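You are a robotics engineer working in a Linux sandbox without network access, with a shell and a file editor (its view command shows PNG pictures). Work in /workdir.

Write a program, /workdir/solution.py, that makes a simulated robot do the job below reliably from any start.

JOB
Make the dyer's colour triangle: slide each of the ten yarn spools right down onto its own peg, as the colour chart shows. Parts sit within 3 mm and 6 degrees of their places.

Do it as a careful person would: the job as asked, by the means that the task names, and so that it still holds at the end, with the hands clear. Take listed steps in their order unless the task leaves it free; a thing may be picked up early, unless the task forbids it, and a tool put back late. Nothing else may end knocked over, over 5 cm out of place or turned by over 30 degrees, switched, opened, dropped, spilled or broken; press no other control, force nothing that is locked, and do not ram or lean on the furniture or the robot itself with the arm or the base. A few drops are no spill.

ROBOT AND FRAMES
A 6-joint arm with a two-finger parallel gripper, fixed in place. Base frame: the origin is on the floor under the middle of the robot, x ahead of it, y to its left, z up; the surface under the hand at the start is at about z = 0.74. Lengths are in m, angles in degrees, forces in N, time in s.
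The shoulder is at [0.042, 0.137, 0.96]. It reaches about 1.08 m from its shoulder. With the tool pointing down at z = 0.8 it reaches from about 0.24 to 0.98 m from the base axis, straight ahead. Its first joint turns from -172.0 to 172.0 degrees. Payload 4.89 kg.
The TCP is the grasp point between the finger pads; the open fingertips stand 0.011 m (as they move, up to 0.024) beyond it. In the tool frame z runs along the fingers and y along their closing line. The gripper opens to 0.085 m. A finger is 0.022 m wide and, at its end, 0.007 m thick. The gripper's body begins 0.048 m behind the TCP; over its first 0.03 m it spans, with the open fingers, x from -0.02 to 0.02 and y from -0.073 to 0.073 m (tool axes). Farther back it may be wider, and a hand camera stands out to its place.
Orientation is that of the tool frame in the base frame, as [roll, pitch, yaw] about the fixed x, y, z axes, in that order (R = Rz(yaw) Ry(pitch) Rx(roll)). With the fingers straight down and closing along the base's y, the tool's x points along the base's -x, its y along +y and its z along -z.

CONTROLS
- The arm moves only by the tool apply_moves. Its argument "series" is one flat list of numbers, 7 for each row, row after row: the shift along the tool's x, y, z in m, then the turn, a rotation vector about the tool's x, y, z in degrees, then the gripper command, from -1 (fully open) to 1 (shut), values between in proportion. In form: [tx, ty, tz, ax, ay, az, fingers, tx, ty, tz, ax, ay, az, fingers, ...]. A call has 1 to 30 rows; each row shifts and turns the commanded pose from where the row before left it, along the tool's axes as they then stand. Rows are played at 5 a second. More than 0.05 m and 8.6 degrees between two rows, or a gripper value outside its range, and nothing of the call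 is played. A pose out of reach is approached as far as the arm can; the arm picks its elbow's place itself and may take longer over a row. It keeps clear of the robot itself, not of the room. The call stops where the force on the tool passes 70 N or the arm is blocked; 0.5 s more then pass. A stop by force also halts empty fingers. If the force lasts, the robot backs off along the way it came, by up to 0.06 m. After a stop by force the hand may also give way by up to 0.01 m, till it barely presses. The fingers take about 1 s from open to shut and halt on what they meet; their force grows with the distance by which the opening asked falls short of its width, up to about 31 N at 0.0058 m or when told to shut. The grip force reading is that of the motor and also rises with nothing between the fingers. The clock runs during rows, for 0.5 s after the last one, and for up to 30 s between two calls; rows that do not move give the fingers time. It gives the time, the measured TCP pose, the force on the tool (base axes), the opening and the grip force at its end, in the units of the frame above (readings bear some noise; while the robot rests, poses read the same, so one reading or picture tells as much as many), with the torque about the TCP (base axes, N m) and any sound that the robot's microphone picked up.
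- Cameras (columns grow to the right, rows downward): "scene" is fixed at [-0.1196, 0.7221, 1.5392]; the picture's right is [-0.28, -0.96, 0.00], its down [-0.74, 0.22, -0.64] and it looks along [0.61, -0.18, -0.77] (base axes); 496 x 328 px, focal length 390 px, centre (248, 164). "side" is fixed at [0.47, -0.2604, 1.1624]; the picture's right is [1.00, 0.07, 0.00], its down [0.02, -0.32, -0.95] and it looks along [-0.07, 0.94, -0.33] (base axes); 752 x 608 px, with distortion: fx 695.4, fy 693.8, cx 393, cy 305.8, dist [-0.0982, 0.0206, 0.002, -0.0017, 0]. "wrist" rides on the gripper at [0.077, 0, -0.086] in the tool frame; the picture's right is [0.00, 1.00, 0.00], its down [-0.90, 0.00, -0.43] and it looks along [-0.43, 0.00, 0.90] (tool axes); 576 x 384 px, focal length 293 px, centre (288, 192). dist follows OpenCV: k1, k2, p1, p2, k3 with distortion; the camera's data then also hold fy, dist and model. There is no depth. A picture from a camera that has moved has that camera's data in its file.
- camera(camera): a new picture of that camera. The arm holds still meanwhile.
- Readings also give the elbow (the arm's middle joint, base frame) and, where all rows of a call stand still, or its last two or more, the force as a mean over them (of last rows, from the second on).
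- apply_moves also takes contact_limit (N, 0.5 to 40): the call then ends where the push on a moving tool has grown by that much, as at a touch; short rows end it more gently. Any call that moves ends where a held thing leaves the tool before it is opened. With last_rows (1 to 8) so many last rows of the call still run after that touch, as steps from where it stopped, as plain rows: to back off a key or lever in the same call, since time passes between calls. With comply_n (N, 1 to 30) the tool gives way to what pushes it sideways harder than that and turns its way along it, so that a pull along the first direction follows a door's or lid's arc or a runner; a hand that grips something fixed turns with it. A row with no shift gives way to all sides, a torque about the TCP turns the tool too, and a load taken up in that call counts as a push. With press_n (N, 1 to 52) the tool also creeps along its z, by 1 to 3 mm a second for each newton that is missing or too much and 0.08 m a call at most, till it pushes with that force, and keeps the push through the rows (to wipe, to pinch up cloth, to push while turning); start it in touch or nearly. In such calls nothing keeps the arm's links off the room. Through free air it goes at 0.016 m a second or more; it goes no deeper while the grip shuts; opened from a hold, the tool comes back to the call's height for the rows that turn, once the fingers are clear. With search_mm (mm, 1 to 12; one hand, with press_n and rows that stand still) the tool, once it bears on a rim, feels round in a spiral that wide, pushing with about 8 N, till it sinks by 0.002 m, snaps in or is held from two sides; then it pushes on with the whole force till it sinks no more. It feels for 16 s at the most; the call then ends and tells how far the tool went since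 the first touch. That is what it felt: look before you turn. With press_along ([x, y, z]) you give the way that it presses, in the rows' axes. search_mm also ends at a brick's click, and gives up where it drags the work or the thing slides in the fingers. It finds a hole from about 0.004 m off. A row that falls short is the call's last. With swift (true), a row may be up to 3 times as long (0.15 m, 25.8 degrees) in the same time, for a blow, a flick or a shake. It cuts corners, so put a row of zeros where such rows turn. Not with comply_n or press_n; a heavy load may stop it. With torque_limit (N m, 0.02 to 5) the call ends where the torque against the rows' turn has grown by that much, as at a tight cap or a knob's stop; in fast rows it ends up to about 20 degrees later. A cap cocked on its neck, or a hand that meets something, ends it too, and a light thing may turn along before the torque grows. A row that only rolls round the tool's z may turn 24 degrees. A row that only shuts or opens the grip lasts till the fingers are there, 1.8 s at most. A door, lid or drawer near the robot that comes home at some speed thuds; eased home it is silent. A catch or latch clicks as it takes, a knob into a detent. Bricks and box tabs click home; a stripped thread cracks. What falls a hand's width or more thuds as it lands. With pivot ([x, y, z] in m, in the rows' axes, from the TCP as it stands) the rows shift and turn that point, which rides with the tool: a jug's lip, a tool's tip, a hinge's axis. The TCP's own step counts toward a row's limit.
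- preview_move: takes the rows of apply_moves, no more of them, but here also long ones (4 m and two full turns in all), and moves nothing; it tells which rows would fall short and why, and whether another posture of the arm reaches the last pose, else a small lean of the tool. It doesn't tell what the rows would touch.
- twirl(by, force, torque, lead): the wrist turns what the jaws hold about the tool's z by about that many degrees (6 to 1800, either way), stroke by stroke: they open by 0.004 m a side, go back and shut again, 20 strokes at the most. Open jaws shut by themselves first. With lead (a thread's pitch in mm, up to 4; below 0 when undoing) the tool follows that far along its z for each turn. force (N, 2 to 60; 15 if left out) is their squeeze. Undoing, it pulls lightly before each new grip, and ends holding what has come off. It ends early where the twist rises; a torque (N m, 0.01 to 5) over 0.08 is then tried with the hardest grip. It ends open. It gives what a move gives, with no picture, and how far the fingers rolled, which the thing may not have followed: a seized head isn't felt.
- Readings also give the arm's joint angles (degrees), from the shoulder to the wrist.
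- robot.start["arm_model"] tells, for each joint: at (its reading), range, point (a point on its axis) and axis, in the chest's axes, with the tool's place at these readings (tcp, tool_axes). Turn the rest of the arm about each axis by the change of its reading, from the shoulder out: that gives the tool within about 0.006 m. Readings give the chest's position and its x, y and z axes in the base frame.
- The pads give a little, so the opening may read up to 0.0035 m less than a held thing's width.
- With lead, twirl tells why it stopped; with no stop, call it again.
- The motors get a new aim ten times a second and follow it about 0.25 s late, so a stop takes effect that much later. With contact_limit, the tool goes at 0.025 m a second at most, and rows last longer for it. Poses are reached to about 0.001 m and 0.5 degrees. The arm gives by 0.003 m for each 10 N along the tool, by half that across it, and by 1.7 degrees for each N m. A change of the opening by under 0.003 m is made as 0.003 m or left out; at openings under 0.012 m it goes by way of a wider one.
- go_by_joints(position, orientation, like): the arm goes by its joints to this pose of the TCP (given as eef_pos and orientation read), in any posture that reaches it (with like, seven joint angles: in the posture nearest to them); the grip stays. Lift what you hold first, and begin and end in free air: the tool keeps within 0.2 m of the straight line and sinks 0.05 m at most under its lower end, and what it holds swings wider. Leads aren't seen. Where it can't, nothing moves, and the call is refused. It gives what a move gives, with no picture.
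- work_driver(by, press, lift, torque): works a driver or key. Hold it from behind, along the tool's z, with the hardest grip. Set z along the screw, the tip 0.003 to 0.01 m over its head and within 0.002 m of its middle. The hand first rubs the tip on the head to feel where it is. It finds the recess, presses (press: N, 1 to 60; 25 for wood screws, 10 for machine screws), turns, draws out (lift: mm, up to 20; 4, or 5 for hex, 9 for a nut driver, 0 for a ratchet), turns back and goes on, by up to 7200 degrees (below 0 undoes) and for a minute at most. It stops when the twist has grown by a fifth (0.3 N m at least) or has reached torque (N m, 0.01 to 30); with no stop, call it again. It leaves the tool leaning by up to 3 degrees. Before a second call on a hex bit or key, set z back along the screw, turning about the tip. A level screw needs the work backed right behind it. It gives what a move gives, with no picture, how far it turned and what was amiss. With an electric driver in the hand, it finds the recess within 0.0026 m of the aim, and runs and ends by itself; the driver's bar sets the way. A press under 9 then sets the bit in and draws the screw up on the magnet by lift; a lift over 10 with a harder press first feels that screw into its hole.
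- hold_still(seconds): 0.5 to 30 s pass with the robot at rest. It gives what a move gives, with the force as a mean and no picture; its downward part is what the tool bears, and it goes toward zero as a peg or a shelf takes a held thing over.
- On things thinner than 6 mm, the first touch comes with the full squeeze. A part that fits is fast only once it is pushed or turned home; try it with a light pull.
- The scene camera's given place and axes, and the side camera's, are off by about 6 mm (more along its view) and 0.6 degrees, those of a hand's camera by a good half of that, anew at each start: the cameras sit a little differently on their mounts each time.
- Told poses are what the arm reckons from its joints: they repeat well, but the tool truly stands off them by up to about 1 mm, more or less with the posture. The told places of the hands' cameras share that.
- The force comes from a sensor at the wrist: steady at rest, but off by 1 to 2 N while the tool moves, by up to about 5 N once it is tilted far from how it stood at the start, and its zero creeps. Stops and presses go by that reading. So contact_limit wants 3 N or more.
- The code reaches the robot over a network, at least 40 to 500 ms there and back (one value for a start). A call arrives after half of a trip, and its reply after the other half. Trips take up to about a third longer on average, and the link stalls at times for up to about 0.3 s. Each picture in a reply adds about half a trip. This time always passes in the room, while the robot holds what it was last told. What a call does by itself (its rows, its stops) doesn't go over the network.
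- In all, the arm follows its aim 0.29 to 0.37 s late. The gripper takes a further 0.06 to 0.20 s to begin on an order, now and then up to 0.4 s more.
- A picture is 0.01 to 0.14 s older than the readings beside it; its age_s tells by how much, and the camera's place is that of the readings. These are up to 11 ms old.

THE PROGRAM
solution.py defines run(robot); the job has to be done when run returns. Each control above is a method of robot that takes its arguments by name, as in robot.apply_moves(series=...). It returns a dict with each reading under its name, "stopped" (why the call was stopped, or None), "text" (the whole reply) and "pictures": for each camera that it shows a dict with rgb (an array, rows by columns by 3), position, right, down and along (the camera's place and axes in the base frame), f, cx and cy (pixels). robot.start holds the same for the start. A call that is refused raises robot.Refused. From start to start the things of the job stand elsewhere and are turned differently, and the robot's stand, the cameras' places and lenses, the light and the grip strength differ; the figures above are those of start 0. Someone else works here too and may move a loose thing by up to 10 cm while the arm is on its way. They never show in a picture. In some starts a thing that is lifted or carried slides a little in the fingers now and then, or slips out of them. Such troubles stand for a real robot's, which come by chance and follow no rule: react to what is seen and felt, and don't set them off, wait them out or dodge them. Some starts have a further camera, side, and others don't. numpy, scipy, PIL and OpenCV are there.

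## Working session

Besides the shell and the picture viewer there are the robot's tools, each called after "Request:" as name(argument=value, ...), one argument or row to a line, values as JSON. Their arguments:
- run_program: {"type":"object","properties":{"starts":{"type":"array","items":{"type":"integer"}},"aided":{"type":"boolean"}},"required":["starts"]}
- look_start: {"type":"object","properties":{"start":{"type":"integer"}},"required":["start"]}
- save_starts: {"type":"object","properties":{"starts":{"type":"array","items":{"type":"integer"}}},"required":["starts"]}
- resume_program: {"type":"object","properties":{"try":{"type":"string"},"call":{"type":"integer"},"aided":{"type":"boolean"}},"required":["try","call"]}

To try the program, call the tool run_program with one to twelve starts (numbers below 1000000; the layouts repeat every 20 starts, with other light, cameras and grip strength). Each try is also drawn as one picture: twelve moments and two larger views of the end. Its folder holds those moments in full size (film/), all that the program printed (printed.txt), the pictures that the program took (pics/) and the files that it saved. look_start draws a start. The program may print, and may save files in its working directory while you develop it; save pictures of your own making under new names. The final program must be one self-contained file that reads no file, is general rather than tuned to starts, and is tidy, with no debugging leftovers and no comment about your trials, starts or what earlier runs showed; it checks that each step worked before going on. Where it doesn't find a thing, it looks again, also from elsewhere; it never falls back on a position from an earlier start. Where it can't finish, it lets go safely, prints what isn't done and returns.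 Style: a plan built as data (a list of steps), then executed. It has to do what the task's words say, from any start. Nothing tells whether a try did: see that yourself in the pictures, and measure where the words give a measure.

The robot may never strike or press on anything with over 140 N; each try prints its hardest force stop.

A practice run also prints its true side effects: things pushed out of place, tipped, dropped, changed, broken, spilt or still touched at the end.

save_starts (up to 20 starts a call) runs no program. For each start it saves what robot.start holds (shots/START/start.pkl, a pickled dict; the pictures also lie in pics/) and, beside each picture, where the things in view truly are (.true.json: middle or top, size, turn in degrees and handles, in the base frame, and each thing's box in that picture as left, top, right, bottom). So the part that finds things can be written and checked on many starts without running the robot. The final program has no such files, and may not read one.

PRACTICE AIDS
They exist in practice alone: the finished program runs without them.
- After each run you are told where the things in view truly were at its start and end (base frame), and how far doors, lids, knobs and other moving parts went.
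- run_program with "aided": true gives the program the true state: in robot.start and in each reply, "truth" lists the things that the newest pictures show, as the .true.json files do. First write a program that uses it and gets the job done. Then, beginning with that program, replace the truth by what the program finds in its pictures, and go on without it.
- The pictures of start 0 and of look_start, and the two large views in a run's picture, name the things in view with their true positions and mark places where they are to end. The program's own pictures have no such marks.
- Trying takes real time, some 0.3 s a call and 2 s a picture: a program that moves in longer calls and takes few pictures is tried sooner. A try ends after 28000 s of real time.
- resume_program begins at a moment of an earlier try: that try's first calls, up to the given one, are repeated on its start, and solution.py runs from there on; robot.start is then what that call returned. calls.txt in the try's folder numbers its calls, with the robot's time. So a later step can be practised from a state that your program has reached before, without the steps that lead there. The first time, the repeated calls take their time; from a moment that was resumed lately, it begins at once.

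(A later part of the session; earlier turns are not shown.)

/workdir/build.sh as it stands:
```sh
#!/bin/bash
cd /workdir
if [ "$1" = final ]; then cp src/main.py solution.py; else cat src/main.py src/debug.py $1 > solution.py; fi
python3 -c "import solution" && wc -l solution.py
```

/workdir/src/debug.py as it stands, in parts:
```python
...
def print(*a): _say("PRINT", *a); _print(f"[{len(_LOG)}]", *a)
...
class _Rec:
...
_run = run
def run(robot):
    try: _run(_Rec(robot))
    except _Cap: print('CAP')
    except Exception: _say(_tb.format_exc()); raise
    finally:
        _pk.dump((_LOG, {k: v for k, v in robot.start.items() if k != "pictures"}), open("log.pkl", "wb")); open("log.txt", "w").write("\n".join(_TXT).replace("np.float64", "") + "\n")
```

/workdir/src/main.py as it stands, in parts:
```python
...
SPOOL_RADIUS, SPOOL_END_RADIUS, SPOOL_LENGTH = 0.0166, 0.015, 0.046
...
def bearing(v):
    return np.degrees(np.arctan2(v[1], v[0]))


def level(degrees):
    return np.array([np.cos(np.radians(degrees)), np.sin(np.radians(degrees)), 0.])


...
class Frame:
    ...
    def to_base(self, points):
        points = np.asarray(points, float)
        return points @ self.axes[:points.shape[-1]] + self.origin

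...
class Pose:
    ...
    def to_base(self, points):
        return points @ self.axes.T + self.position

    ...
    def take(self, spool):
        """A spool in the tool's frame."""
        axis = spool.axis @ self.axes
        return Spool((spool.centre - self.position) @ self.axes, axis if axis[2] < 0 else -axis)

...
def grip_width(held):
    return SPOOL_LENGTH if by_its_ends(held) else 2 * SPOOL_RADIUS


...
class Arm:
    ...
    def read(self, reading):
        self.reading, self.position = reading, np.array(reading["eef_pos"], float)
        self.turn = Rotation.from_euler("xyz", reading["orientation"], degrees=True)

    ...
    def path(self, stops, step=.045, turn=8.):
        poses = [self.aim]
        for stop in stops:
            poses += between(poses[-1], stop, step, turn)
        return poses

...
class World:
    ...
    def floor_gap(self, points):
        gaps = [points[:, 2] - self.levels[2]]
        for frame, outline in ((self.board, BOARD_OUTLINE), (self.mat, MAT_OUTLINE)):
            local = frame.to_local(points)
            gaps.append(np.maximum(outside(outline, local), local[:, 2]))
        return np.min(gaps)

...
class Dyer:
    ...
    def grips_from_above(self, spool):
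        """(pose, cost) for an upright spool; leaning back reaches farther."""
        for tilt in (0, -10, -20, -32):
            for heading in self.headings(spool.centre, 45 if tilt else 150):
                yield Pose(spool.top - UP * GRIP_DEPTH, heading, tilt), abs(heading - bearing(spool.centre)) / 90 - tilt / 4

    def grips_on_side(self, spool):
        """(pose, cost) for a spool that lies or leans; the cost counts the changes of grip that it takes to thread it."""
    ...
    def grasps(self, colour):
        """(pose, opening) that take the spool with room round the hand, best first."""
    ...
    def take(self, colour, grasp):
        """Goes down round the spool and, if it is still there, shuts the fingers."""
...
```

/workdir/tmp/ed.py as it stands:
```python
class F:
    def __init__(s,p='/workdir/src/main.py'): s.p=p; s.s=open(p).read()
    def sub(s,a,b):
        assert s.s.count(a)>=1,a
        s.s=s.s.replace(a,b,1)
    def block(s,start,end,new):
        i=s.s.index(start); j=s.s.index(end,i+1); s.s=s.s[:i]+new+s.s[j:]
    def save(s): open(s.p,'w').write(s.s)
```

```bash
cd /workdir && sed -n 900,1400p src/main.py
```

```text
                if stops and self.arm.reaches(stops):
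                    self.go(*stops, pose)
                    return self.look()
        return None

    # ---- the board

    def board_in(self, view, near):
        """The board as a picture from high above shows it, or None."""
        z = self.world.board.z if self.world.board else near[2]
        weight = 3000 if self.world.board else 100
        hidden = np.zeros(view.pale.shape, bool)
        for _, _, top in find_cores(view, [z + SPOOL_LENGTH]):
            hidden |= view.silhouette(standing(top - UP * SPOOL_LENGTH).hull(), 2)
        for score, guess in board_guesses(view, z, near, .5, .004)[:4]:
            board, agreement = fit_board(view, guess, hidden, (6, 4, 3, 2), weight)
            if score > .6 and agreement > .5:
                return board
        return None

    def board_places(self):
        """Where to look for the board: as the scene camera suggests, then all round the arm."""
        z = TABLE_Z + MAT_THICKNESS + BOARD_THICKNESS
        picture = self.robot.start["pictures"]["scene"]
        for _ in range(2):
            yield board_guesses(View(picture, white=self.white), z, (.35, .1), .85, .007)[0][1].origin
            picture = self.robot.camera(camera="scene")["pictures"]["scene"]
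        for angle in (0, 40, 80, -40, -80):
            yield .62 * level(angle) + UP * z

    def find_board(self):
        self.world = World()
        for place in self.board_places():
            for _ in range(2):
                view = self.look_from_high(place)
                board = view and self.board_in(view, place)
                if board and np.linalg.norm((board.origin - place)[:2]) < .06:
                    self.white = white_of(view, board)
                    return self.calibrate(view, board)
                if view is None:
                    break
                score, guess = board_guesses(view, place[2], place, .5, .006)[0]
                if score < .6:
                    break
                place = guess.origin
        raise Trouble("the peg board was not found")

    def calibrate(self, first, board):
        """Finds the wrist camera's true seat from views of the board from several sides."""
        z = TABLE_Z + MAT_THICKNESS + BOARD_THICKNESS
        nothing = np.zeros(first.pale.shape, bool)
        sightings = [(first, board, nothing)]
        for turn, tilt in ((-90, 0), (0, 20), (90, 0), (0, -20)):
            view = self.look_from_high(np.r_[board.x, board.y, z], turn, .33, tilt)
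            if view:
                seen, agreement = fit_board(view, board, nothing, (12, 9, 6, 4, 2), 100)
                if agreement > .5:
                    sightings.append((view, seen, nothing))
        if len(sightings) < 4:
            raise Trouble("the board was not seen from enough sides")
        trim, board, disagreement = fit_trim(sightings, z)
        if disagreement > .0025:
            raise Trouble("the views of the board disagree")
        self.trim, self.world.board = trim, board

    def move_board(self, board):
        """Enters the board's new place; the spools on it go along."""
        old = self.world.board
        for colour, spool in self.world.spools.items():
            if spool.upright and abs(spool.foot[2] - old.z) < .002:
                self.world.spools[colour] = standing(board.to_base(old.to_local(spool.foot)))
        self.world.board = board

    def track_board(self, view):
        """Refines the board's place in a close picture; False if it is not where it was."""
        hidden = self.world.hidden(view)
        if self.held:
            hidden |= view.silhouette(self.arm.pose.carry(self.held).hull(), 6)
        board, agreement = fit_board(view, self.world.board, hidden)
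        if agreement > .7:
            self.move_board(board)
        return agreement > .7

    def survey(self):
        """Looks over the whole work place: the board, the mat, the chart and the spools."""
        world = self.world
        for turn in (0, 50, -50):
            view = self.look_from_high(world.board.origin, turn)
            board = view and self.board_in(view, world.board.origin)
            if board:
                break
        else:
            raise Trouble("the peg board is not in view")
        self.move_board(board)
        world.mat = world.mat or find_mat(view, board)
        discs, chart = find_chart(view, board, world.levels[2])
        if discs < 4.5 and not world.chart:
            scene = View(self.robot.camera(camera="scene")["pictures"]["scene"], white=self.white)
            discs, chart = find_chart(scene, board, world.levels[2])
        if discs >= 4.5:
            world.chart = chart
        self.note_all(view)

    def note_all(self, view):
        """Enters the upright spools of a picture from high above, and looks for the others by their yarn."""
        world = self.world
        seen = world.note_cores(view, self.holding)
        for colour in COLOURS:
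            if colour in seen or colour == self.holding or world.seated(colour):
                continue
            spool = self.spot(view, colour)
            if spool:
                world.spools[colour] = spool

    # ---- finding one spool

    def spot(self, view, colour):
        """A spool of this colour that rests on its side or end anywhere in one picture, or None."""
        unknown = self.world.lookalikes(view, colour)
        best, best_overlap = None, .55
        for point in yarn_patches(view, colour, unknown, self.world.levels[1] + SPOOL_RADIUS):
            if np.linalg.norm(point - self.world.board.origin) > .8:
                continue
            z = self.world.floor(point) + SPOOL_RADIUS
            point = view.on_level(view.project(point), z)
            outline = Outline(view, colour, unknown, point)
            guesses = [np.r_[point[:2], angle] for angle in range(0, 180, 30)]
            spool, overlap = fit_outlines([outline], guesses, lambda q: loose_spool([*q[:2], z, q[2], 0]), (.004, .004, 15))
            if overlap > best_overlap:
                best, best_overlap = spool, overlap
        return best

    def search(self, colour):
        """Looks for a spool from high above, then from all round the work place."""
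        world = self.world
        world.spools.pop(colour, None)
        self.survey()
        places = [world.mat.to_base(offset) for offset in ((.35, 0), (-.35, 0))]
        places += [place - .22 * unit(world.mat.origin * [1, 1, 0]) for place in places + [world.mat.origin]]
        looks = [(world.board.origin, 45, .33), (world.board.origin, -45, .33)] + [(place, 0, .45) for place in places]
        for place, turn, distance in looks:
            if colour in world.spools:
                return
            view = self.look_from_high(place, turn, distance)
            if view:
                self.note_all(view)
        if colour not in world.spools:
            raise Trouble(f"the {colour} spool was not found")

    def measure_loose(self, colour, point):
        """Measures a spool that lies or leans near a point, by its outline from three sides; False if it is not there."""
        views = [self.look_at(point, .22, 14)]
        self.world.note_cores(views[0], colour)
        guess = self.spot(views[0], colour)
        if not guess:
            return False
        self.world.spools[colour] = guess
        views += [self.look_at(guess.centre, .21, 23, turn) for turn in (-55, 55)]
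        outlines = [Outline(view, colour, self.world.lookalikes(view, colour), guess.centre) for view in views]
        guesses = [np.r_[guess.centre + UP * up, bearing(guess.axis) + turn, rise] for up in (0, .012)
                   for turn in range(0, 360, 45) for rise in (0, 35, 70)]
        spool, overlap = fit_outlines(outlines, guesses, loose_spool, (.003, .003, .003, 10, 10))
        z = self.world.floor(spool.centre) + SPOOL_RADIUS
        flat, flat_overlap = fit_outlines(outlines, [np.r_[spool.centre[:2], bearing(spool.axis)]],
                                          lambda q: loose_spool([*q[:2], z, q[2], 0]), (.002, .002, 5))
        lies = flat_overlap > overlap - .04 or (spool.axis[2] < .25 and spool.centre[2] < z + .004)
        sunk = min(0, self.world.floor_gap(spool.hull()))
        self.world.spools[colour] = flat if lies else replace(spool, centre=spool.centre - UP * sunk)
        return overlap >= .75

    # ---- taking hold

    def grips_from_above(self, spool):
        """(pose, cost) for an upright spool; leaning back reaches farther."""
        for tilt in (0, -10, -20, -32):
            for heading in self.headings(spool.centre, 45 if tilt else 150):
                yield Pose(spool.top - UP * GRIP_DEPTH, heading, tilt), abs(heading - bearing(spool.centre)) / 90 - tilt / 4

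    def grips_on_side(self, spool):
        """(pose, cost) for a spool that lies or leans; the cost counts the changes of grip that it takes to thread it."""
        grips, free_side = [], unit(UP - spool.axis * spool.axis[2])
        depths = ((.006, 0, 0), (.012, 0, 1), (.013, .006, 5))     # TCP short of the axis, off it to the free side, cost
        for turn, shift, (short, aside, cost) in product((0, 180), (0, -.008, .008, -.015, .015, -.02, .02), depths):
            heading, aim = bearing(spool.axis) + turn, spool.centre + spool.axis * shift + free_side * aside
            along = np.degrees(np.arctan2(spool.axis @ level(heading), spool.axis[2]))
            grips += [(posed(UP * short, aim, heading, tilt), cost + 100 * abs(shift))
                      for tilt in (along, -40, -36, -20, 0, 20, 40, 50, 54) if TILT_RANGE[0] <= tilt <= TILT_RANGE[1]]
        if spool.axis[2] < .2:
            for turn, shift in product((-90, 90), (0, -.005, .005)):
                heading = bearing(spool.axis) + turn
                grips.append((posed(np.array([shift, 0, .006]), spool.centre, heading), 1 + 100 * abs(shift)))
        for pose, cost in grips:
            lowest = self.world.floor_gap(pose.to_base(hand_points(grip_width(pose.take(spool)))))
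            pose = pose.raised(max(0, .003 - lowest))
            tilt, upright = resting(pose.take(spool))
            if lowest > -.008 and pose.take(spool).centre[2] < .024:
                yield pose, cost + abs(pose.tilt) / 60 + (6 if not upright else 3 if abs(tilt) > 20 else 0)

    def grasps(self, colour):
        """(pose, opening) that take the spool with room round the hand, best first."""
        spool, ranked = self.world.spools[colour], []
        for pose, cost in self.grips_from_above(spool) if spool.axis[2] > .9975 else self.grips_on_side(spool):
            if abs(wrap(pose.heading - bearing(pose.position))) > 160:
                continue
            cost += sum(4 for failed in self.failed_grasps if np.linalg.norm(failed.position - pose.position) < .005
                        and np.hypot(wrap(failed.heading - pose.heading), failed.tilt - pose.tilt) < 20)
            for slack in SLACKS:
                opening = grip_width(pose.take(spool)) + slack
                room = self.world.room(pose, opening, colour)
                if room > .0015:
                    ranked.append((cost + .01 / min(room, .01) + .02 / slack, pose, opening))
        return [(pose, opening) for _, pose, opening in sorted(ranked, key=lambda entry: entry[0])]

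    def hover(self, colour):
        """Brings the open hand over the best grasp and returns that grasp; None if there is none."""
        out_of_reach = Counter()
        for grasp, opening in self.grasps(colour):
            kind = grasp.tilt, grasp.heading // 90
            if out_of_reach[kind] < 3:
                self.arm.opening = opening
                stops = self.route(grasp.raised(max(.05, self.world.board.z + .096 - grasp.position[2])))
                if stops and self.arm.reaches(stops + [grasp]):
                    self.go(*stops)
                    return grasp
                out_of_reach[kind] += 1
        return None

    def stands(self, view, colour):
        """Whether the spool under the hand stands squarely on the surface there, by its bore's size and its outline."""
        pose, spool = self.arm.pose, self.world.spools[colour]
        seen, clear, _ = fit_gripped(view, pose, pose.take(spool))
        return clear and abs(pose.carry(seen).top[2] - spool.top[2]) < .02 and self.overlap(view, colour) > .75

    def overlap(self, view, colour):
        spool = self.world.spools[colour]
        return Outline(view, colour, self.world.lookalikes(view, colour), spool.centre).overlap(spool)

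    def approach(self, colour):
        """Measures the spool from close by and ends over it: the grasp, or None if the fingers have no room."""
        world = self.world
        for _ in range(5):
            if colour not in world.spools:
                self.search(colour)
            guess = world.spools[colour]
            if guess.upright and (grasp := self.hover(colour)):
                view = self.look()
                if colour in world.note_cores(view):
                    spool = world.spools[colour]
                    grasp = replace(grasp, position=spool.top - UP * GRIP_DEPTH)
                    if np.linalg.norm(spool.centre - guess.centre) > .015 or self.room(grasp, colour) <= 0:
                        continue
                    if self.stands(view, colour):
                        return grasp
                elif not self.spot(view, colour):
                    del world.spools[colour]
                    continue
            if self.measure_loose(colour, guess.centre):
                grasp = self.hover(colour)
                if not grasp or self.overlap(self.look(), colour) > .55:
                    return grasp
            del world.spools[colour]
        raise Trouble(f"the {colour} spool could not be measured")

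    def make_room(self, colour):
        """Approaches a spool, moving aside neighbours for as long as they leave the fingers no room: the grasp."""
        for _ in range(4):
            if grasp := self.approach(colour):
                return grasp
            other = next((other for other in self.world.neighbours(colour) if self.grasps(other)), None)
            if not (other and (grasp := self.approach(other))):
                break
            self.take(other, grasp)
            self.set_down()
        raise Trouble(f"there is no room to take the {colour} spool")

    def take(self, colour, grasp):
        """Goes down round the spool and, if it is still there, shuts the fingers."""
        above = replace(grasp, position=np.r_[grasp.position[:2], self.arm.aim.position[2]])
        self.go(above, grasp.raised(.04))
        there = self.arm.go(grasp, contact_limit=5) and self.overlap(self.look(), colour) > .5
        opening, held = self.arm.opening, self.arm.pose.take(self.world.spools[colour])
        if there:
            self.arm.set_fingers(0)
        if not self.arm.holds(held):
            self.failed_grasps.append(grasp)
            self.arm.set_fingers(opening)
            self.arm.go(above)
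            raise Trouble(f"the {colour} spool was not between the fingers")
        squared = np.array([0, 1, 0] if by_its_ends(held) else [1, 0, 1])
        self.holding, self.held = colour, Spool(held.centre * [1, 0, 1], unit(held.axis * squared))
        del self.world.spools[colour]

    def let_go(self):
        """Opens the fingers where the spool stands and lifts the hand off it."""
        colour, width = self.holding, grip_width(self.held)
        self.world.spools[colour] = self.arm.pose.carry(self.held)
        self.holding = self.held = None
        roomy = self.world.room(self.arm.aim, width + SLACKS[0], colour) > .003
        self.arm.set_fingers(width + SLACKS[0 if roomy else 1])
        self.go(self.arm.aim.raised(.063))

    # ---- setting down and threading

    def measure_held(self, view):
        """Measures how the spool sits in the fingers; False if that can't be made out."""
        pose, colour = self.arm.pose, self.holding
        fits = [fit_gripped(view, pose, self.held)]
        outline = Outline(view, colour, self.world.lookalikes(view, colour), pose.carry(self.held).centre)
        if not all(fits[0][1:]):
            guesses = [(x, z, .03 * np.radians(swing)) for x in (-.005, 0, .005) for z in (0, .006, .012, .018, .024)
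                       for swing in range(-30, 31, 15)]
            rough, _ = fit_outlines([outline], guesses, lambda q: pose.carry(gripped_spool([q[0], 0, *q[1:]])),
                                    (.002, .002, .003))
            fits.append(fit_gripped(view, pose, pose.take(rough)))
        held, bore, rim = max(fits, key=lambda fit: fit[1:])
        if bore and (rim or outline.overlap(pose.carry(held)) > .75):
            self.held = held
            return True
        return False

    def set_down(self):
        """Puts the held spool on a free part of the mat: upright if the hand can lean so far, else on its side."""
        world, held = self.world, self.held
        tilt, upright = resting(held)
        opening = grip_width(held) + SLACKS[0]
        hand = posed(held.centre, np.zeros(3), 0, tilt).to_base(hand_points(grip_width(held)))
        height = max(SPOOL_LENGTH / 2 if upright else SPOOL_RADIUS, -hand[:, 2].min()) + .002
        spots = [world.mat.to_base([x, y, height]) for x in np.arange(-.3, .301, .03) for y in np.arange(-.12, .121, .03)]
        spots = [spot for spot in spots
                 if world.gap(spot[None]) > .05 and outside(BOARD_OUTLINE, world.board.to_local(spot)) > .05]
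        spots.sort(key=lambda spot: np.linalg.norm(spot - self.arm.aim.position) + 2 * max(0, np.linalg.norm(spot[:2]) - .7))

        def places():
            for margin, spot in product((.02, .008), spots):
                for heading in self.headings(spot, 150, 30):
                    pose = posed(held.centre, spot, heading, tilt)
                    again = posed(UP * .006, spot + UP * .002, heading + 90 * by_its_ends(held), 50)
                    if all(world.room(each, opening) > margin and np.linalg.norm(wrist_points(each)[0, :2]) < .85
                           for each in ([pose] if upright else [pose, again])):
                        yield pose.raised(.013)
        self.travel(islice(places(), 20), lambda goal: [goal.raised(-.015)])
        self.arm.go(self.arm.aim.raised(-.025), contact_limit=4)
        self.check_grip()
        self.let_go()

    def over_peg(self, colour, heading, height, ahead=0.):
        """The pose that holds the spool upright with its foot so high over the board at its peg."""
        foot = peg_foot(self.world.board, colour) + UP * height + level(heading) * ahead
        return posed(self.held.foot, foot, heading, tilt_to_stand(self.held))

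    def threadable(self):
        return not by_its_ends(self.held) and abs(tilt_to_stand(self.held)) <= 22

    def peg_headings(self, colour):
        """Headings at which the fingers have room to open at this colour's peg, best first."""
        rooms = {heading: self.world.room(self.over_peg(colour, heading, 0), 2 * SPOOL_RADIUS + SLACKS[0])
                 for heading in self.headings(peg_foot(self.world.board, colour))}
        return sorted((heading for heading in rooms if rooms[heading] > 0), key=lambda heading: -min(rooms[heading], .005))

    def aim_at_peg(self, colour):
        """Brings the held spool over its peg and measures both: the heading, or None if it can't go on as things are."""
        for surveyed in (False, True):
            if surveyed:
                self.survey()
            if headings := self.peg_headings(colour):
                heading = self.travel(self.over_peg(colour, heading, .062, .012) for heading in headings).heading
                view = self.look()
                if not (self.measure_held(view) and self.threadable()):
                    return None
                if self.track_board(view) or surveyed:
                    self.world.note_cores(view, colour)
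                    return None if self.world.in_way(colour) else heading
        return None

    def thread(self, colour):
        """Slides the held spool down its peg; False if it has to be taken afresh."""
        missed = False
        for _ in range(4):
            heading = self.aim_at_peg(colour) if self.threadable() else None
            if heading is None:
                break
            self.go(self.over_peg(colour, heading, .058), self.over_peg(colour, heading, PEG_HEIGHT + .012))
            if self.unmoved(self.look()):
                if self.slide_down(colour, heading, feel=missed):
                    return True
                missed = True
            self.go(self.arm.aim.raised(max(.005, .062 - self.foot_height())))
        return False

    def unmoved(self, view):
        """Whether the held spool's bore still shows where it was measured."""
        pose = self.arm.pose
        held, clear, _ = fit_gripped(view, pose, self.held)
        now, before = (view.project(pose.carry(spool).top) for spool in (held, self.held))
        return clear and np.linalg.norm(now - before) < 2.5

    def foot_height(self):
        self.check_grip()
        return self.arm.pose.carry(self.held).foot[2] - self.world.board.z

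    def slide_down(self, colour, heading, feel):
        """Lowers the spool from just over its peg until it stands on the board.
        A first stop is often only the peg's bevel; feeling round is for a spool that stays on the peg's top."""
        self.arm.go(self.over_peg(colour, heading, -.005), contact_limit=6)
        for _ in range(2):
            before = self.foot_height()
            if before < .003:
                return True
            self.arm.go(self.arm.aim.raised(-before - .005), contact_limit=9)
            if self.foot_height() > before - .002:
                break
        if feel and abs(self.foot_height() - PEG_HEIGHT) < .003:
            self.arm.feel_in()
        return self.foot_height() < .003

    # ---- the steps of the plan

    def place(self, colour):
        """Brings one spool onto its peg."""
        for _ in range(4):
            for other in self.world.in_way(colour):
                self.take(other, self.make_room(other))
                self.set_down()
            grasp = self.make_room(colour)
            if self.world.seated(colour):
                return
            self.take(colour, grasp)
            if self.thread(colour):
                self.let_go()
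                if colour in self.world.note_cores(self.look()) and self.world.seated(colour):
                    return
            else:
                self.set_down()
        raise Trouble(f"the {colour} spool does not go onto its peg")

    def inspect(self):
        """The colours that two slanting pictures do not both show right down on their pegs."""
        self.survey()
        good = dict.fromkeys(COLOURS, 0)
        for turn in (-35, 35, 0):
            view = self.look_at(self.world.board.origin, .35, 11, turn, (-18, -30, 0))
            if not self.track_board(view):
                raise Trouble("the peg board is not where it was")
            for colour in self.world.note_cores(view):
                good[colour] += self.world.seated(colour)
            if min(good.values()) >= 2:
                break
        return [colour for colour in COLOURS if good[colour] < 2]

    def recover(self):
        """After trouble: frees the hand and takes a fresh look."""
        if self.holding:
            self.set_down()
        self.arm.opening = 2 * SPOOL_RADIUS + SLACKS[0]
        if self.world.board:
            self.survey()

    def withdraw(self):
        if self.holding:
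            self.arm.go(self.arm.aim.raised(-.3), contact_limit=4)
            self.holding = self.held = None
            self.arm.set_fingers(SPOOL_LENGTH + SLACKS[2])
        self.arm.go(self.arm.aim.raised(max(0, TABLE_Z + .3 - self.arm.aim.position[2])))


def attempt(dyer, action, arguments, tries=4):
    """Runs one step, with a fresh look after each trouble: (whether it worked, its result)."""
    for count in range(tries):
        try:
            if count or dyer.holding:
                dyer.recover()
            return True, getattr(dyer, action)(*arguments)
        except (Trouble, dyer.robot.Refused, ValueError, cv2.error) as trouble:
            print(f"{' '.join((action, *arguments))}: {trouble}")
    return False, None


def placing_steps(world, colours):
    """Upright spools first, and of these the ones for the far pegs first; then a last look."""
    def rank(colour):
        upright = colour in world.spools and world.spools[colour].upright
        return not upright, -np.linalg.norm(peg_foot(world.board, colour)[:2])
    return [("place", colour) for colour in sorted(colours, key=rank)] + [("inspect",)]


def run(robot):
    dyer = Dyer(robot)
    plan = [("find_board",), ("survey",)]
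    undone, rounds = list(COLOURS), 3
    while plan:
        action, *arguments = plan.pop(0)
        worked, result = attempt(dyer, action, arguments)
        if action == "inspect" and worked:
            undone = result
        if action == "find_board" and not worked:
            break
        if not plan and undone and rounds and dyer.world.mat:
            plan, rounds = placing_steps(dyer.world, undone), rounds - 1
    dyer.withdraw()
    print(f"Not done: {', '.join(undone)} not seen on their pegs." if undone else "All ten spools sit on their pegs.")
```

```bash
cd /workdir && cat tmp/geo2.py && cat src/drop.py && cat src/debug.py && ls runs | tail -20
```

```text
import sys,time; sys.path.insert(0,'/workdir/src')
from main import *
D=Dyer.__new__(Dyer); D.failed_grasps=[]
for board,mat,chart,s in ((Frame(.519,.398,.7667,-45),Frame(.5364,.4124,.7487,135.25),Frame(.6694,.5283,.7397,314),Spool(np.array([.6481,.5484,.770]),unit(np.array([.01,.63,.78])))),
  (Frame(.519,.540,.7664,-45),Frame(.5368,.5543,.7484,135.25),Frame(.6551,.6752,.7394,316),Spool(np.array([.6593,.6693,.769]),unit(np.array([.35,.35,.87]))))):
  for seated in (0,1):
    W=D.world=World(); W.board,W.mat,W.chart=board,mat,chart; W.spools['yellow']=s
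    if seated:
        for c in COLOURS[1:]: W.spools[c]=standing(peg_foot(board,c))
    t=time.time(); g=D.grasps('yellow'); print(len(g),round(time.time()-t,1))
    for p,o in g[:4]: h=p.take(s); print('  ',round(wrap(p.heading-bearing(p.position))),p.tilt,o,(h.centre*1000).round(1),round(tilt_to_stand(h)),resting(h),round(W.room(p,o,'yellow')*1000,1))


# ======== practice only: lets go of the spool at random moments, to try the recovery
_rng = np.random.default_rng()
_drops = [0]
_CAP = 1500
_play = Arm.play
def _dropping(self, rows, goal, **guards):
    if self.opening == 0 and .026 < self.reading['grip_width'] < .05 and _drops[0] < 4 and not guards and len(rows) > 1 and _rng.random() < .22:
        _drops[0] += 1
        k = int(_rng.integers(len(rows) // 3, len(rows)))
        rows = [list(r) for r in rows[:k + 2]]
        for r in rows[max(0, k - 1):]: r[6] = -.1
        self.read(self.robot.apply_moves(series=np.ravel(rows + [[0, 0, 0, 0, 0, 0, -.1]]).tolist()))
        self.read(self.robot.apply_moves(series=[0, 0, 0, 0, 0, 0, 1]))
        self.aim = self.pose
        print("DROP at", _mm(self.aim.position))
        return False
    return _play(self, rows, goal, **guards)
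Arm.play = _dropping


# ======== development logging (not part of the final program)
import pickle as _pk, traceback as _tb
_LOG, _TXT, _CAP = [], [], 650
class _Cap(Exception): pass
_print = print
def _say(*a): _TXT.append(f"[{len(_LOG)}] " + " ".join(str(x) for x in a))
def print(*a): _say("PRINT", *a); _print(f"[{len(_LOG)}]", *a)
def _mm(v): return np.round(np.asarray(v, float) * 1000, 1).tolist()
class _Rec:
    def __init__(s, r): s.r, s.start, s.Refused = r, r.start, r.Refused; s.truth = {}; s.note(r.start)
    def note(s, rep):
        for t in rep.get("truth") or []: s.truth[t["name"].split()[0] if "spool" in t["name"] else t["name"]] = t
    def __getattr__(s, name):
        def call(**kw):
            rep = getattr(s.r, name)(**kw)
            _LOG.append((name, kw, {k: (v if k != "pictures" else {c: {a: b for a, b in p.items() if a != "rgb"} for c, p in v.items()}) for k, v in rep.items()}))
            s.note(rep)
            if rep.get("clock", 0) > _CAP: raise _Cap()
            if rep.get("stopped") and "as much as was asked" not in rep["stopped"]: _say("STOP", rep["stopped"], rep.get("eef_pos"), rep.get("grip_width"))
            if name == "preview_move" and "short" in rep["text"]: _say("preview", rep["text"][:160])
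            if name == "apply_moves" and any(w in rep["text"] for w in ("sound", "thud", "heard", "microphone")): _say("SOUND", rep["text"].splitlines()[-1], rep.get("sound"))
            return rep
        return call
def _wrap(owner, name, show):
    f = getattr(owner, name) if owner else globals()[name]
    def g(*a, **k):
        r = f(*a, **k)
        try: _say(name, show(r, *a, **k))
        except Exception as e: _say(name, "logerr", repr(e))
        return r
    setattr(owner, name, g) if owner else globals().__setitem__(name, g)
def _sp(s): return None if s is None else (_mm(s.centre), np.round(s.axis, 2).tolist())
def _tr(d, c):
    t = d.robot.truth.get(c); return t and (t["centre"], t["tilt"], t["yaw"])
def _held(h): return _mm(h.centre), round(tilt_to_stand(h), 1)
def _trheld(d):
    t = d.robot.truth.get(d.holding); return t and (_mm((np.array(t["centre"]) - d.arm.pose.position) @ d.arm.pose.axes), t["tilt"])
_wrap(None, "fit_trim", lambda r, *a: (len(a[0]), _mm(r[0][:3]), np.degrees(r[0][3:]).round(2).tolist(), _mm(r[1].origin), round(r[1].yaw, 2), _mm(r[2])))
_wrap(None, "fit_board", lambda r, *a: (_mm(r[0].origin), round(r[0].yaw, 2), round(float(r[1]), 2)))
_wrap(None, "fit_gripped", lambda r, *a: (_held(r[0]), bool(r[1]), bool(r[2])))
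_wrap(None, "fit_outlines", lambda r, *a: (len(a[0]), _sp(r[0]), round(float(r[1]), 2)))
_wrap(Dyer, "overlap", lambda r, *a: round(float(r), 2))
_wrap(Dyer, "stands", lambda r, *a: bool(r))
_wrap(Dyer, "unmoved", lambda r, *a: bool(r))
_wrap(Arm, "feel_in", lambda r, *a: "FEEL")
_wrap(None, "find_chart", lambda r, *a: (round(r[0], 1), _mm(r[1].origin), r[1].yaw))
_wrap(None, "find_mat", lambda r, *a: (_mm(r.origin), r.yaw))
_wrap(Dyer, "survey", lambda r, d: sorted(set(COLOURS) - set(d.world.spools)))
_wrap(Dyer, "approach", lambda r, d, c: (c, _sp(d.world.spools.get(c)), r and (_mm(r.take(d.world.spools[c]).centre), round(wrap(r.heading - bearing(r.position))), round(r.tilt), _mm(d.arm.opening), _mm(d.room(r, c))), "true", _tr(d, c)))
_wrap(Dyer, "take", lambda r, d, c, *a: (c, _held(d.held), d.arm.reading["grip_width"], d.arm.reading["clock"]))
_wrap(Dyer, "measure_held", lambda r, d, v: (bool(r), _held(d.held), "true", _trheld(d)))
_wrap(Dyer, "slide_down", lambda r, d, c, *a, **k: (c, bool(r), "foot", _mm(d.arm.pose.carry(d.held).foot - peg_foot(d.world.board, c)), d.arm.reading["force"], "BAD" * (not r)))
_wrap(Dyer, "set_down", lambda r, d: (_mm(d.arm.aim.position), round(d.arm.aim.tilt)))
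_wrap(Dyer, "inspect", lambda r, d: (r, {c[:3]: _mm(np.linalg.norm(s.foot - peg_foot(d.world.board, c))) for c, s in d.world.spools.items()}))
_run = run
def run(robot):
    try: _run(_Rec(robot))
    except _Cap: print('CAP')
    except Exception: _say(_tb.format_exc()); raise
    finally:
        _pk.dump((_LOG, {k: v for k, v in robot.start.items() if k != "pictures"}), open("log.pkl", "wb")); open("log.txt", "w").write("\n".join(_TXT).replace("np.float64", "") + "\n")
012_start14
012_start15
012_start8
012_start9
013_start0
013_start16
013_start17
013_start18
013_start3
013_start77
014_start0
014_start1
014_start10
014_start13
014_start19
014_start2
014_start4
014_start5
014_start6
014_start7
```

```bash
cd /workdir && cp src/main.py tmp/main_v3.py && cat > tmp/e26.py <<'EOF'
import sys; sys.path.insert(0,'/workdir/tmp')
from ed import F
f=F()
f.sub('''def resting(held):''','''def span(held):
    """What a spool takes up along the fingers' closing line before they square it."""
    askew = min(1., abs(held.axis[1]))
    return 2 * SPOOL_RADIUS * np.sqrt(1 - askew ** 2) + SPOOL_LENGTH * askew


def resting(held):''')
f.sub('''    def grips_on_side(self, spool):
        """(pose, cost) for a spool that lies or leans; the cost counts the changes of grip that it takes to thread it."""''',
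'''    def grips_on_side(self, spool, skew):
        """(pose, cost) for a spool that lies or leans, with the hand skew degrees off its bearing.
        The cost counts the changes of grip that it takes to thread it."""''')
f.sub('''            heading, aim = bearing(spool.axis) + turn, spool.centre + spool.axis * shift + free_side * aside''',
'''            heading, aim = bearing(spool.axis) + turn + skew, spool.centre + spool.axis * shift + free_side * aside''')
f.sub('''        if spool.axis[2] < .2:
            for turn, shift in product((-90, 90), (0, -.005, .005)):''','''        if spool.axis[2] < .2 and not skew:
            for turn, shift in product((-90, 90), (0, -.005, .005)):''')
f.sub('''    def grasps(self, colour):
        """(pose, opening) that take the spool with room round the hand, best first."""
        spool, ranked = self.world.spools[colour], []
        for pose, cost in self.grips_from_above(spool) if spool.axis[2] > .9975 else self.grips_on_side(spool):
''','''    def grasps(self, colour):
        """(pose, opening) that take the spool with room round the hand, best first; askew only if need be."""
        spool = self.world.spools[colour]
        if spool.axis[2] > .9975:
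            return self.with_room(colour, self.grips_from_above(spool))
        for skew in (0, -20, 20, -35, 35, -50, 50):
            if abs(spool.axis @ level(bearing(spool.axis) + skew + 90)) < .5:
                if grasps := self.with_room(colour, self.grips_on_side(spool, skew)):
                    return grasps
        return []

    def with_room(self, colour, grips):
        spool, ranked = self.world.spools[colour], []
        for pose, cost in grips:
''')
f.sub('''                opening = grip_width(pose.take(spool)) + slack
''','''                opening = span(pose.take(spool)) + slack
''')
f.save()
EOF
python3 tmp/e26.py && grep -n "span" src/main.py && python3 tmp/geo2.py
```

```text
201:        misfit = np.array([np.where((saturation > least) & (saturation < most), np.abs(wrap(hue - own)) / span, 9)
202:                           for own, span, least, most in YARN.values()])
601:def span(held):
890:    def headings(self, point, span=90, step=15):
892:        return [bearing(point) + turn for turn in sorted(range(-span, span + 1, step), key=abs)]
1124:                opening = span(pose.take(spool)) + slack
26 2.6
   15 -20 0.066548178883142 [-15.3   9.9  12.1] -53 (np.float64(36.507148661063646), False) 5.0
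   15 -20 0.066548178883142 [-12.9   8.1  11.2] -53 (np.float64(36.507148661063646), False) 3.1
   15 -20 0.05854817888314201 [-15.3   9.9  12.1] -53 (np.float64(36.507148661063646), False) 4.4
   14 -36 0.06654817888314202 [12.2 -2.7 23.2] -69 (np.float64(20.507148661063653), False) 3.0
5 3.4
   14 -20 0.066548178883142 [-8.3  5.6 13.4] -53 (np.float64(36.507148661063646), False) 1.9
   14 -20 0.066548178883142 [-2.3  2.7 17.9] -53 (np.float64(36.507148661063646), False) 1.6
   15 0 0.06654817888314202 [-14.1   9.9   3.7] -33 (np.float64(54.0), False) 2.1
   15 0 0.05854817888314201 [-14.1   9.9   3.7] -33 (np.float64(54.0), False) 1.9
36 0.4
   0 0 0.052199999999999996 [-5.2 -0.  16. ] -30 (np.float64(-29.637127287993046), True) 4.8
   0 0 0.052199999999999996 [-9.2 -0.   9. ] -30 (np.float64(-29.637127287993046), True) 5.1
   0 0 0.0442 [-5.2 -0.  16. ] -30 (np.float64(-29.637127287993046), True) 4.8
   0 0 0.052199999999999996 [-1.3 -0.  22.9] -30 (np.float64(-29.637127287993046), True) 4.4
27 0.5
   0 0 0.052199999999999996 [-5.2 -0.  16. ] -30 (np.float64(-29.637127287993046), True) 4.8
   0 0 0.052199999999999996 [-9.2 -0.   9. ] -30 (np.float64(-29.637127287993046), True) 5.1
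   0 0 0.0442 [-5.2 -0.  16. ] -30 (np.float64(-29.637127287993046), True) 4.8
   0 0 0.052199999999999996 [-1.3 -0.  22.9] -30 (np.float64(-29.637127287993046), True) 4.4
```

```bash
cd /workdir && cat > tmp/e27.py <<'EOF'
import sys; sys.path.insert(0,'/workdir/tmp')
from ed import F
f=F()
f.sub('def span(held):','def breadth(held):')
f.sub('opening = span(pose.take(spool)) + slack','opening = breadth(pose.take(spool)) + slack')
f.sub('''        for pose, cost in grips:
            lowest = self.world.floor_gap(''','''        for pose, cost in grips:
            pose = replace(pose, position=pose.to_base(pose.take(spool).centre * [0, 1, 0]))
            lowest = self.world.floor_gap(''')
f.save()
EOF
python3 tmp/e27.py && python3 tmp/geo2.py && ./build.sh
```

```text
3 1.4
   -150 40 0.06131050376175348 [15.2  0.  20.1] 77 (np.float64(-12.798662414656533), False) 2.2
   -150 40 0.053310503761753475 [15.2  0.  20.1] 77 (np.float64(-12.798662414656533), False) 2.3
   -150 40 0.04931050376175348 [15.2  0.  20.1] 77 (np.float64(-12.798662414656533), False) 2.4
10 3.4
   14 -20 0.066548178883142 [-8.3  0.  13.4] -53 (np.float64(36.507148661063646), False) 2.8
   14 0 0.06654817888314202 [-14.1   0.    3.7] -33 (np.float64(54.0), False) 3.7
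   14 -20 0.066548178883142 [-2.3  0.  17.9] -53 (np.float64(36.507148661063646), False) 2.0
   14 0 0.05854817888314201 [-14.1   0.    3.7] -33 (np.float64(54.0), False) 3.5
36 0.4
   0 0 0.052199999999999996 [-5.2 -0.  16. ] -30 (np.float64(-29.637127287993046), True) 4.8
   0 0 0.052199999999999996 [-9.2 -0.   9. ] -30 (np.float64(-29.637127287993046), True) 5.1
   0 0 0.0442 [-5.2 -0.  16. ] -30 (np.float64(-29.637127287993046), True) 4.8
   0 0 0.052199999999999996 [-1.3 -0.  22.9] -30 (np.float64(-29.637127287993046), True) 4.4
27 0.5
   0 0 0.052199999999999996 [-5.2 -0.  16. ] -30 (np.float64(-29.637127287993046), True) 4.8
   0 0 0.052199999999999996 [-9.2 -0.   9. ] -30 (np.float64(-29.637127287993046), True) 5.1
   0 0 0.0442 [-5.2 -0.  16. ] -30 (np.float64(-29.637127287993046), True) 4.8
   0 0 0.052199999999999996 [-1.3 -0.  22.9] -30 (np.float64(-29.637127287993046), True) 4.4
1480 solution.py
```

```bash
cd /workdir && cat > tmp/e28.py <<'EOF'
import sys; sys.path.insert(0,'/workdir/tmp')
from ed import F
f=F()
f.sub('''            return self.with_room(colour, self.grips_from_above(spool))
        for skew in (0, -20, 20, -35, 35, -50, 50):
            if abs(spool.axis @ level(bearing(spool.axis) + skew + 90)) < .5:
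                if grasps := self.with_room(colour, self.grips_on_side(spool, skew)):
                    return grasps
        return []
''','''            yield from self.with_room(colour, self.grips_from_above(spool))
            return
        for skew in (0, -20, 20, -35, 35, -50, 50):
            if abs(spool.axis @ level(bearing(spool.axis) + skew + 90)) < .5:
                yield from self.with_room(colour, self.grips_on_side(spool, skew))
''')
f.sub('best first; askew only if need be.','best first, the askew ones last.')
f.sub('if self.grasps(other)), None)','if any(self.grasps(other))), None)')
f.save()
EOF
python3 tmp/e28.py && sed -i "s/g=D.grasps('yellow')/g=list(D.grasps('yellow'))/" tmp/geo2.py && python3 tmp/geo2.py | grep -v '^  ' && ./build.sh
```

```text
80 4.3
34 5.8
48 4.1
27 5.4
1479 solution.py
```

Request:
resume_program(
  try="014_start7",
  call=41,
  aided=true,
)

```text
start 7: the program crashed; ended at 59 s after 0 calls; force stops 0; side effects: none; picture: runs/015_start7/film.png
truly, at the start (base frame, m): triangle peg board middle [0.536, 0.416, 0.776], turned -45.0 degrees; yellow yarn spool middle [0.7, 0.17, 0.772], turned -3.0 degrees; gold yarn spool middle [0.255, 0.598, 0.772], turned 146.0 degrees; green yarn spool middle [0.749, 0.234, 0.772], turned -152.0 degrees; orange yarn spool middle [0.481, 0.601, 0.772], turned -77.0 degrees; brown yarn spool middle [0.747, 0.356, 0.772], turned 126.0 degrees; teal yarn spool middle [0.356, 0.552, 0.772], turned -111.0 degrees; red yarn spool middle [0.612, 0.194, 0.772], turned -40.0 degrees; pink yarn spool middle [0.445, 0.67, 0.772], turned 131.0 degrees; purple yarn spool middle [0.315, 0.491, 0.772], turned 135.0 degrees; blue yarn spool middle [0.679, 0.269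, 0.772], turned 34.0 degrees; black work board middle [0.534, 0.414, 0.744], turned -45.0 degrees; standing colour chart middle [0.738, 0.599, 0.873], turned -46.0 degrees
truly, at the end (base frame, m): triangle peg board middle [0.536, 0.416, 0.776], turned -45.0 degrees; yellow yarn spool middle [0.647, 0.549, 0.772], turned 10.0 degrees; gold yarn spool middle [0.255, 0.598, 0.772], turned 146.0 degrees; green yarn spool middle [0.749, 0.234, 0.772], turned -152.0 degrees; orange yarn spool middle [0.481, 0.601, 0.772], turned -77.0 degrees; brown yarn spool middle [0.747, 0.356, 0.772], turned 126.0 degrees; teal yarn spool middle [0.356, 0.552, 0.772], turned -111.0 degrees; red yarn spool middle [0.612, 0.194, 0.772], turned -40.0 degrees; pink yarn spool middle [0.445, 0.67, 0.772], turned 131.0 degrees; purple yarn spool middle [0.315, 0.491, 0.772], turned 135.0 degrees; blue yarn spool middle [0.679, 0.269, 0.772], turned 34.0 degrees; black work board middle [0.534, 0.414, 0.744], turned -45.0 degrees; standing colour chart middle [0.738, 0.599, 0.873], turned -46.0 degrees
Traceback (most recent call last):
  File "solution.py", line 1475, in run
    try: _run(_Rec(robot))
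         ~~~~^^^^^^^^^^^^^
  File "solution.py", line 1403, in run
    dyer = Dyer(robot)
  File "solution.py", line 845, in __init__
    self.robot, self.arm, self.world = robot, Arm(robot), World()
                                              ~~~^^^^^^^
  File "solution.py", line 667, in __init__
    picture = robot.start["pictures"]["wrist"]
              ~~~~~~~~~~~~~~~~~~~~~~~^^^^^^^^^
KeyError: 'wrist'
```

```bash
cd /workdir && python3 - <<'EOF'
s=open('src/debug.py').read()
s=s.replace('''def run(robot):
    try: _run(_Rec(robot))''','''def run(robot):
    for _c in ("scene", "wrist"):
        if _c not in robot.start.setdefault("pictures", {}): robot.start["pictures"][_c] = robot.camera(camera=_c)["pictures"][_c]
    try: _run(_Rec(robot))''')
open('src/debug.py','w').write(s)
EOF
./build.sh
```

```text
1481 solution.py
```

Request:
resume_program(
  try="014_start7",
  call=41,
  aided=true,
)

```text
start 7: the program ran to its end; ended at 370 s after 233 calls; force stops 0; side effects: none; picture: runs/016_start7/film.png
truly, at the start (base frame, m): triangle peg board middle [0.536, 0.416, 0.776], turned -45.0 degrees; yellow yarn spool middle [0.7, 0.17, 0.772], turned -3.0 degrees; gold yarn spool middle [0.255, 0.598, 0.772], turned 146.0 degrees; green yarn spool middle [0.749, 0.234, 0.772], turned -152.0 degrees; orange yarn spool middle [0.481, 0.601, 0.772], turned -77.0 degrees; brown yarn spool middle [0.747, 0.356, 0.772], turned 126.0 degrees; teal yarn spool middle [0.356, 0.552, 0.772], turned -111.0 degrees; red yarn spool middle [0.612, 0.194, 0.772], turned -40.0 degrees; pink yarn spool middle [0.445, 0.67, 0.772], turned 131.0 degrees; purple yarn spool middle [0.315, 0.491, 0.772], turned 135.0 degrees; blue yarn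 spool middle [0.679, 0.269, 0.772], turned 34.0 degrees; black work board middle [0.534, 0.414, 0.744], turned -45.0 degrees; standing colour chart middle [0.738, 0.599, 0.873], turned -46.0 degrees
truly, at the end (base frame, m): triangle peg board middle [0.537, 0.416, 0.776], turned -45.0 degrees; yellow yarn spool middle [0.598, 0.477, 0.79], turned -135.0 degrees; gold yarn spool middle [0.535, 0.461, 0.79], turned 119.0 degrees; green yarn spool middle [0.581, 0.416, 0.79], turned -134.0 degrees; orange yarn spool middle [0.474, 0.444, 0.79], turned -85.0 degrees; brown yarn spool middle [0.52, 0.399, 0.79], turned 138.0 degrees; teal yarn spool middle [0.564, 0.354, 0.79], turned -137.0 degrees; red yarn spool middle [0.413, 0.428, 0.79], turned -12.0 degrees; pink yarn spool middle [0.458, 0.382, 0.79], turned 113.0 degrees; purple yarn spool middle [0.503, 0.338, 0.79], turned 111.0 degrees; blue yarn spool middle [0.548, 0.292, 0.79], turned 40.0 degrees; black work board middle [0.534, 0.414, 0.744], turned -45.0 degrees; standing colour chart middle [0.739, 0.599, 0.873], turned -46.0 degrees
[231] All ten spools sit on their pegs.
```

```bash
cd /workdir && grep -n -i "yellow\|PRINT\|STOP\|SOUND" runs/016_start7/log.txt | cut -c1-260 | head -30
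```

```text
124:[174] approach ('yellow', ([648.5, 547.6, 770.2], [0.03, 0.62, 0.79]), ([-14.0, 0.0, 3.6], 12, 0, 66.4, 1.5), 'true', ([0.648, 0.548, 0.772], 142, 9.0))
126:[178] take ('yellow', ([-14.4, 0.0, 3.2], -32.9), 0.0328, 289.4)
132:[195] approach ('yellow', ([445.9, 542.1, 765.4], [0.35, -0.94, 0.0]), ([3.4, -0.0, 10.7], -121, -36, 52.2, 70.8), 'true', ([0.445, 0.543, 0.765], 90, 21.0))
134:[199] take ('yellow', ([3.1, -0.0, 10.8], 53.8), 0.0341, 323.6)
139:[208] approach ('yellow', ([451.2, 538.1, 771.8], [0.0, 0.0, 1.0]), ([0.0, 0.0, 12.0], 0, 0, 52.3, 21.6), 'true', ([0.451, 0.539, 0.772], 180, -123.0))
141:[212] take ('yellow', ([-0.3, -0.0, 11.7], 0.1), 0.0332, 346.0)
147:[218] slide_down ('yellow', True, 'foot', [0.4, -0.0, 1.2], [0.1, 0.0, 1.3], '')
154:[231] PRINT All ten spools sit on their pegs.
```

Request:
resume_program(
  try="014_start19",
  call=31,
  aided=true,
)

```text
start 19: the program ran to its end; ended at 332 s after 225 calls; force stops 0; side effects: none; picture: runs/017_start19/film.png
truly, at the start (base frame, m): triangle peg board middle [0.536, 0.558, 0.776], turned -45.0 degrees; yellow yarn spool middle [0.742, 0.31, 0.772], turned 140.0 degrees; gold yarn spool middle [0.29, 0.721, 0.772], turned 172.0 degrees; green yarn spool middle [0.75, 0.444, 0.772], turned -85.0 degrees; orange yarn spool middle [0.434, 0.817, 0.772], turned -79.0 degrees; brown yarn spool middle [0.721, 0.502, 0.772], turned 108.0 degrees; teal yarn spool middle [0.389, 0.7, 0.772], turned -151.0 degrees; red yarn spool middle [0.612, 0.336, 0.772], turned -40.0 degrees; pink yarn spool middle [0.371, 0.795, 0.772], turned -114.0 degrees; purple yarn spool middle [0.316, 0.651, 0.772], turned -19.0 degrees; blue yarn spool middle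 [0.668, 0.429, 0.772], turned 114.0 degrees; black work board middle [0.534, 0.555, 0.744], turned -45.0 degrees
truly, at the end (base frame, m): triangle peg board middle [0.537, 0.559, 0.776], turned -45.0 degrees; yellow yarn spool middle [0.598, 0.62, 0.79], turned 99.0 degrees; gold yarn spool middle [0.536, 0.603, 0.79], turned 152.0 degrees; green yarn spool middle [0.582, 0.558, 0.79], turned -65.0 degrees; orange yarn spool middle [0.475, 0.587, 0.79], turned -90.0 degrees; brown yarn spool middle [0.52, 0.542, 0.79], turned 119.0 degrees; teal yarn spool middle [0.565, 0.496, 0.79], turned -171.0 degrees; red yarn spool middle [0.413, 0.57, 0.79], turned -15.0 degrees; pink yarn spool middle [0.458, 0.525, 0.79], turned -130.0 degrees; purple yarn spool middle [0.503, 0.48, 0.79], turned -39.0 degrees; blue yarn spool middle [0.548, 0.435, 0.79], turned 119.0 degrees; black work board middle [0.534, 0.555, 0.744], turned -45.0 degrees; standing colour chart middle [0.725, 0.746, 0.873], turned -45.0 degrees
[43] place green: the green spool was not between the fingers
[223] All ten spools sit on their pegs.
```

```bash
cd /workdir && (python3 -m pyflakes src/main.py 2>&1 || true) | head; awk 'length>120 {print FILENAME": "FNR": "length}' src/main.py; python3 - <<'EOF'
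import ast,re
src=open('/workdir/src/main.py').read()
t=ast.parse(src)
names=set()
for n in ast.walk(t):
    if isinstance(n,(ast.FunctionDef,ast.ClassDef)): names.add(n.name)
for n in t.body:
    if isinstance(n,ast.Assign):
        for x in ast.walk(n.targets[0]):
            if isinstance(x,ast.Name): names.add(x.id)
    if isinstance(n,(ast.Import,ast.ImportFrom)):
        for a in n.names: names.add(a.asname or a.name)
for nm in sorted(names):
    if len(re.findall(r'\b'+nm+r'\b',src))<2: print('unused',nm)
# unused locals / args
for fn in ast.walk(t):
    if isinstance(fn,ast.FunctionDef):
        st={x.id for x in ast.walk(fn) if isinstance(x,ast.Name) and isinstance(x.ctx,ast.Store)}|{a.arg for a in fn.args.args}
        ld={x.id for x in ast.walk(fn) if isinstance(x,ast.Name) and isinstance(x.ctx,ast.Load)}
        u=st-ld-{'_','self'}
        if u: print(fn.name,u)
EOF
grep -n -i "truth\|debug\|open(\|start [0-9]\|trial" src/main.py
```

```text
python3.13: No module named pyflakes
src/main.py: 455: 121
src/main.py: 524: 122
src/main.py: 625: 125
src/main.py: 801: 126
src/main.py: 1033: 124
src/main.py: 1056: 122
src/main.py: 1082: 124
src/main.py: 1088: 121
src/main.py: 1244: 122
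src/main.py: 1247: 125
src/main.py: 1274: 123
src/main.py: 1277: 121
unused run
```

```bash
cd /workdir && for n in 455 524 625 801 1033 1056 1082 1088 1244 1247 1274 1277; do echo "--$n"; sed -n "$((n-1)),$((n+1))p" src/main.py; done
```

```text
--455
    mask = cv2.morphologyEx(np.uint8(view.dyed(colour) * ~unknown), cv2.MORPH_OPEN, np.ones((4, 4)))
    count, _, boxes, middles = cv2.connectedComponentsWithStats(cv2.morphologyEx(mask, cv2.MORPH_CLOSE, np.ones((5, 5))))
    patches = []
--524
        on_bore = np.arange(len(points)) < len(bore_round)
        pixels, normals = image_normals(view, points, np.cross(spool.axis, np.vstack([bore_round, rim_round])), spool.top)
        offset, slope = find_along(view.pale, pixels, normals, reach)
--625
    lean = end.tilt - start.tilt
    count = int(max(1, np.ceil(np.linalg.norm(end.position - start.position) / step), np.ceil(np.hypot(swing, lean) / turn)))
    return [Pose(start.position + (end.position - start.position) * share, start.heading + swing * share,
--801
        """The spools close to this one, nearest first."""
        distances = {other: np.linalg.norm(spool.centre - self.spools[colour].centre) for other, spool in self.spools.items()}
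        return [other for other in sorted(distances, key=distances.get) if other != colour and distances[other] < .075]
--1033
            guesses = [np.r_[point[:2], angle] for angle in range(0, 180, 30)]
            spool, overlap = fit_outlines([outline], guesses, lambda q: loose_spool([*q[:2], z, q[2], 0]), (.004, .004, 15))
            if overlap > best_overlap:
--1056
    def measure_loose(self, colour, point):
        """Measures a spool that lies or leans near a point, by its outline from three sides; False if it is not there."""
        views = [self.look_at(point, .22, 14)]
--1082
            for heading in self.headings(spool.centre, 45 if tilt else 150):
                yield Pose(spool.top - UP * GRIP_DEPTH, heading, tilt), abs(heading - bearing(spool.centre)) / 90 - tilt / 4

--1088
        grips, free_side = [], unit(UP - spool.axis * spool.axis[2])
        depths = ((.006, 0, 0), (.012, 0, 1), (.013, .006, 5))     # TCP short of the axis, off it to the free side, cost
        for turn, shift, (short, aside, cost) in product((0, 180), (0, -.008, .008, -.015, .015, -.02, .02), depths):
--1244
        height = max(SPOOL_LENGTH / 2 if upright else SPOOL_RADIUS, -hand[:, 2].min()) + .002
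        spots = [world.mat.to_base([x, y, height]) for x in np.arange(-.3, .301, .03) for y in np.arange(-.12, .121, .03)]
        spots = [spot for spot in spots
--1247
                 if world.gap(spot[None]) > .05 and outside(BOARD_OUTLINE, world.board.to_local(spot)) > .05]
        spots.sort(key=lambda spot: np.linalg.norm(spot - self.arm.aim.position) + 2 * max(0, np.linalg.norm(spot[:2]) - .7))

--1274
                 for heading in self.headings(peg_foot(self.world.board, colour))}
        return sorted((heading for heading in rooms if rooms[heading] > 0), key=lambda heading: -min(rooms[heading], .005))

--1277
    def aim_at_peg(self, colour):
        """Brings the held spool over its peg and measures both: the heading, or None if it can't go on as things are."""
        for surveyed in (False, True):
```

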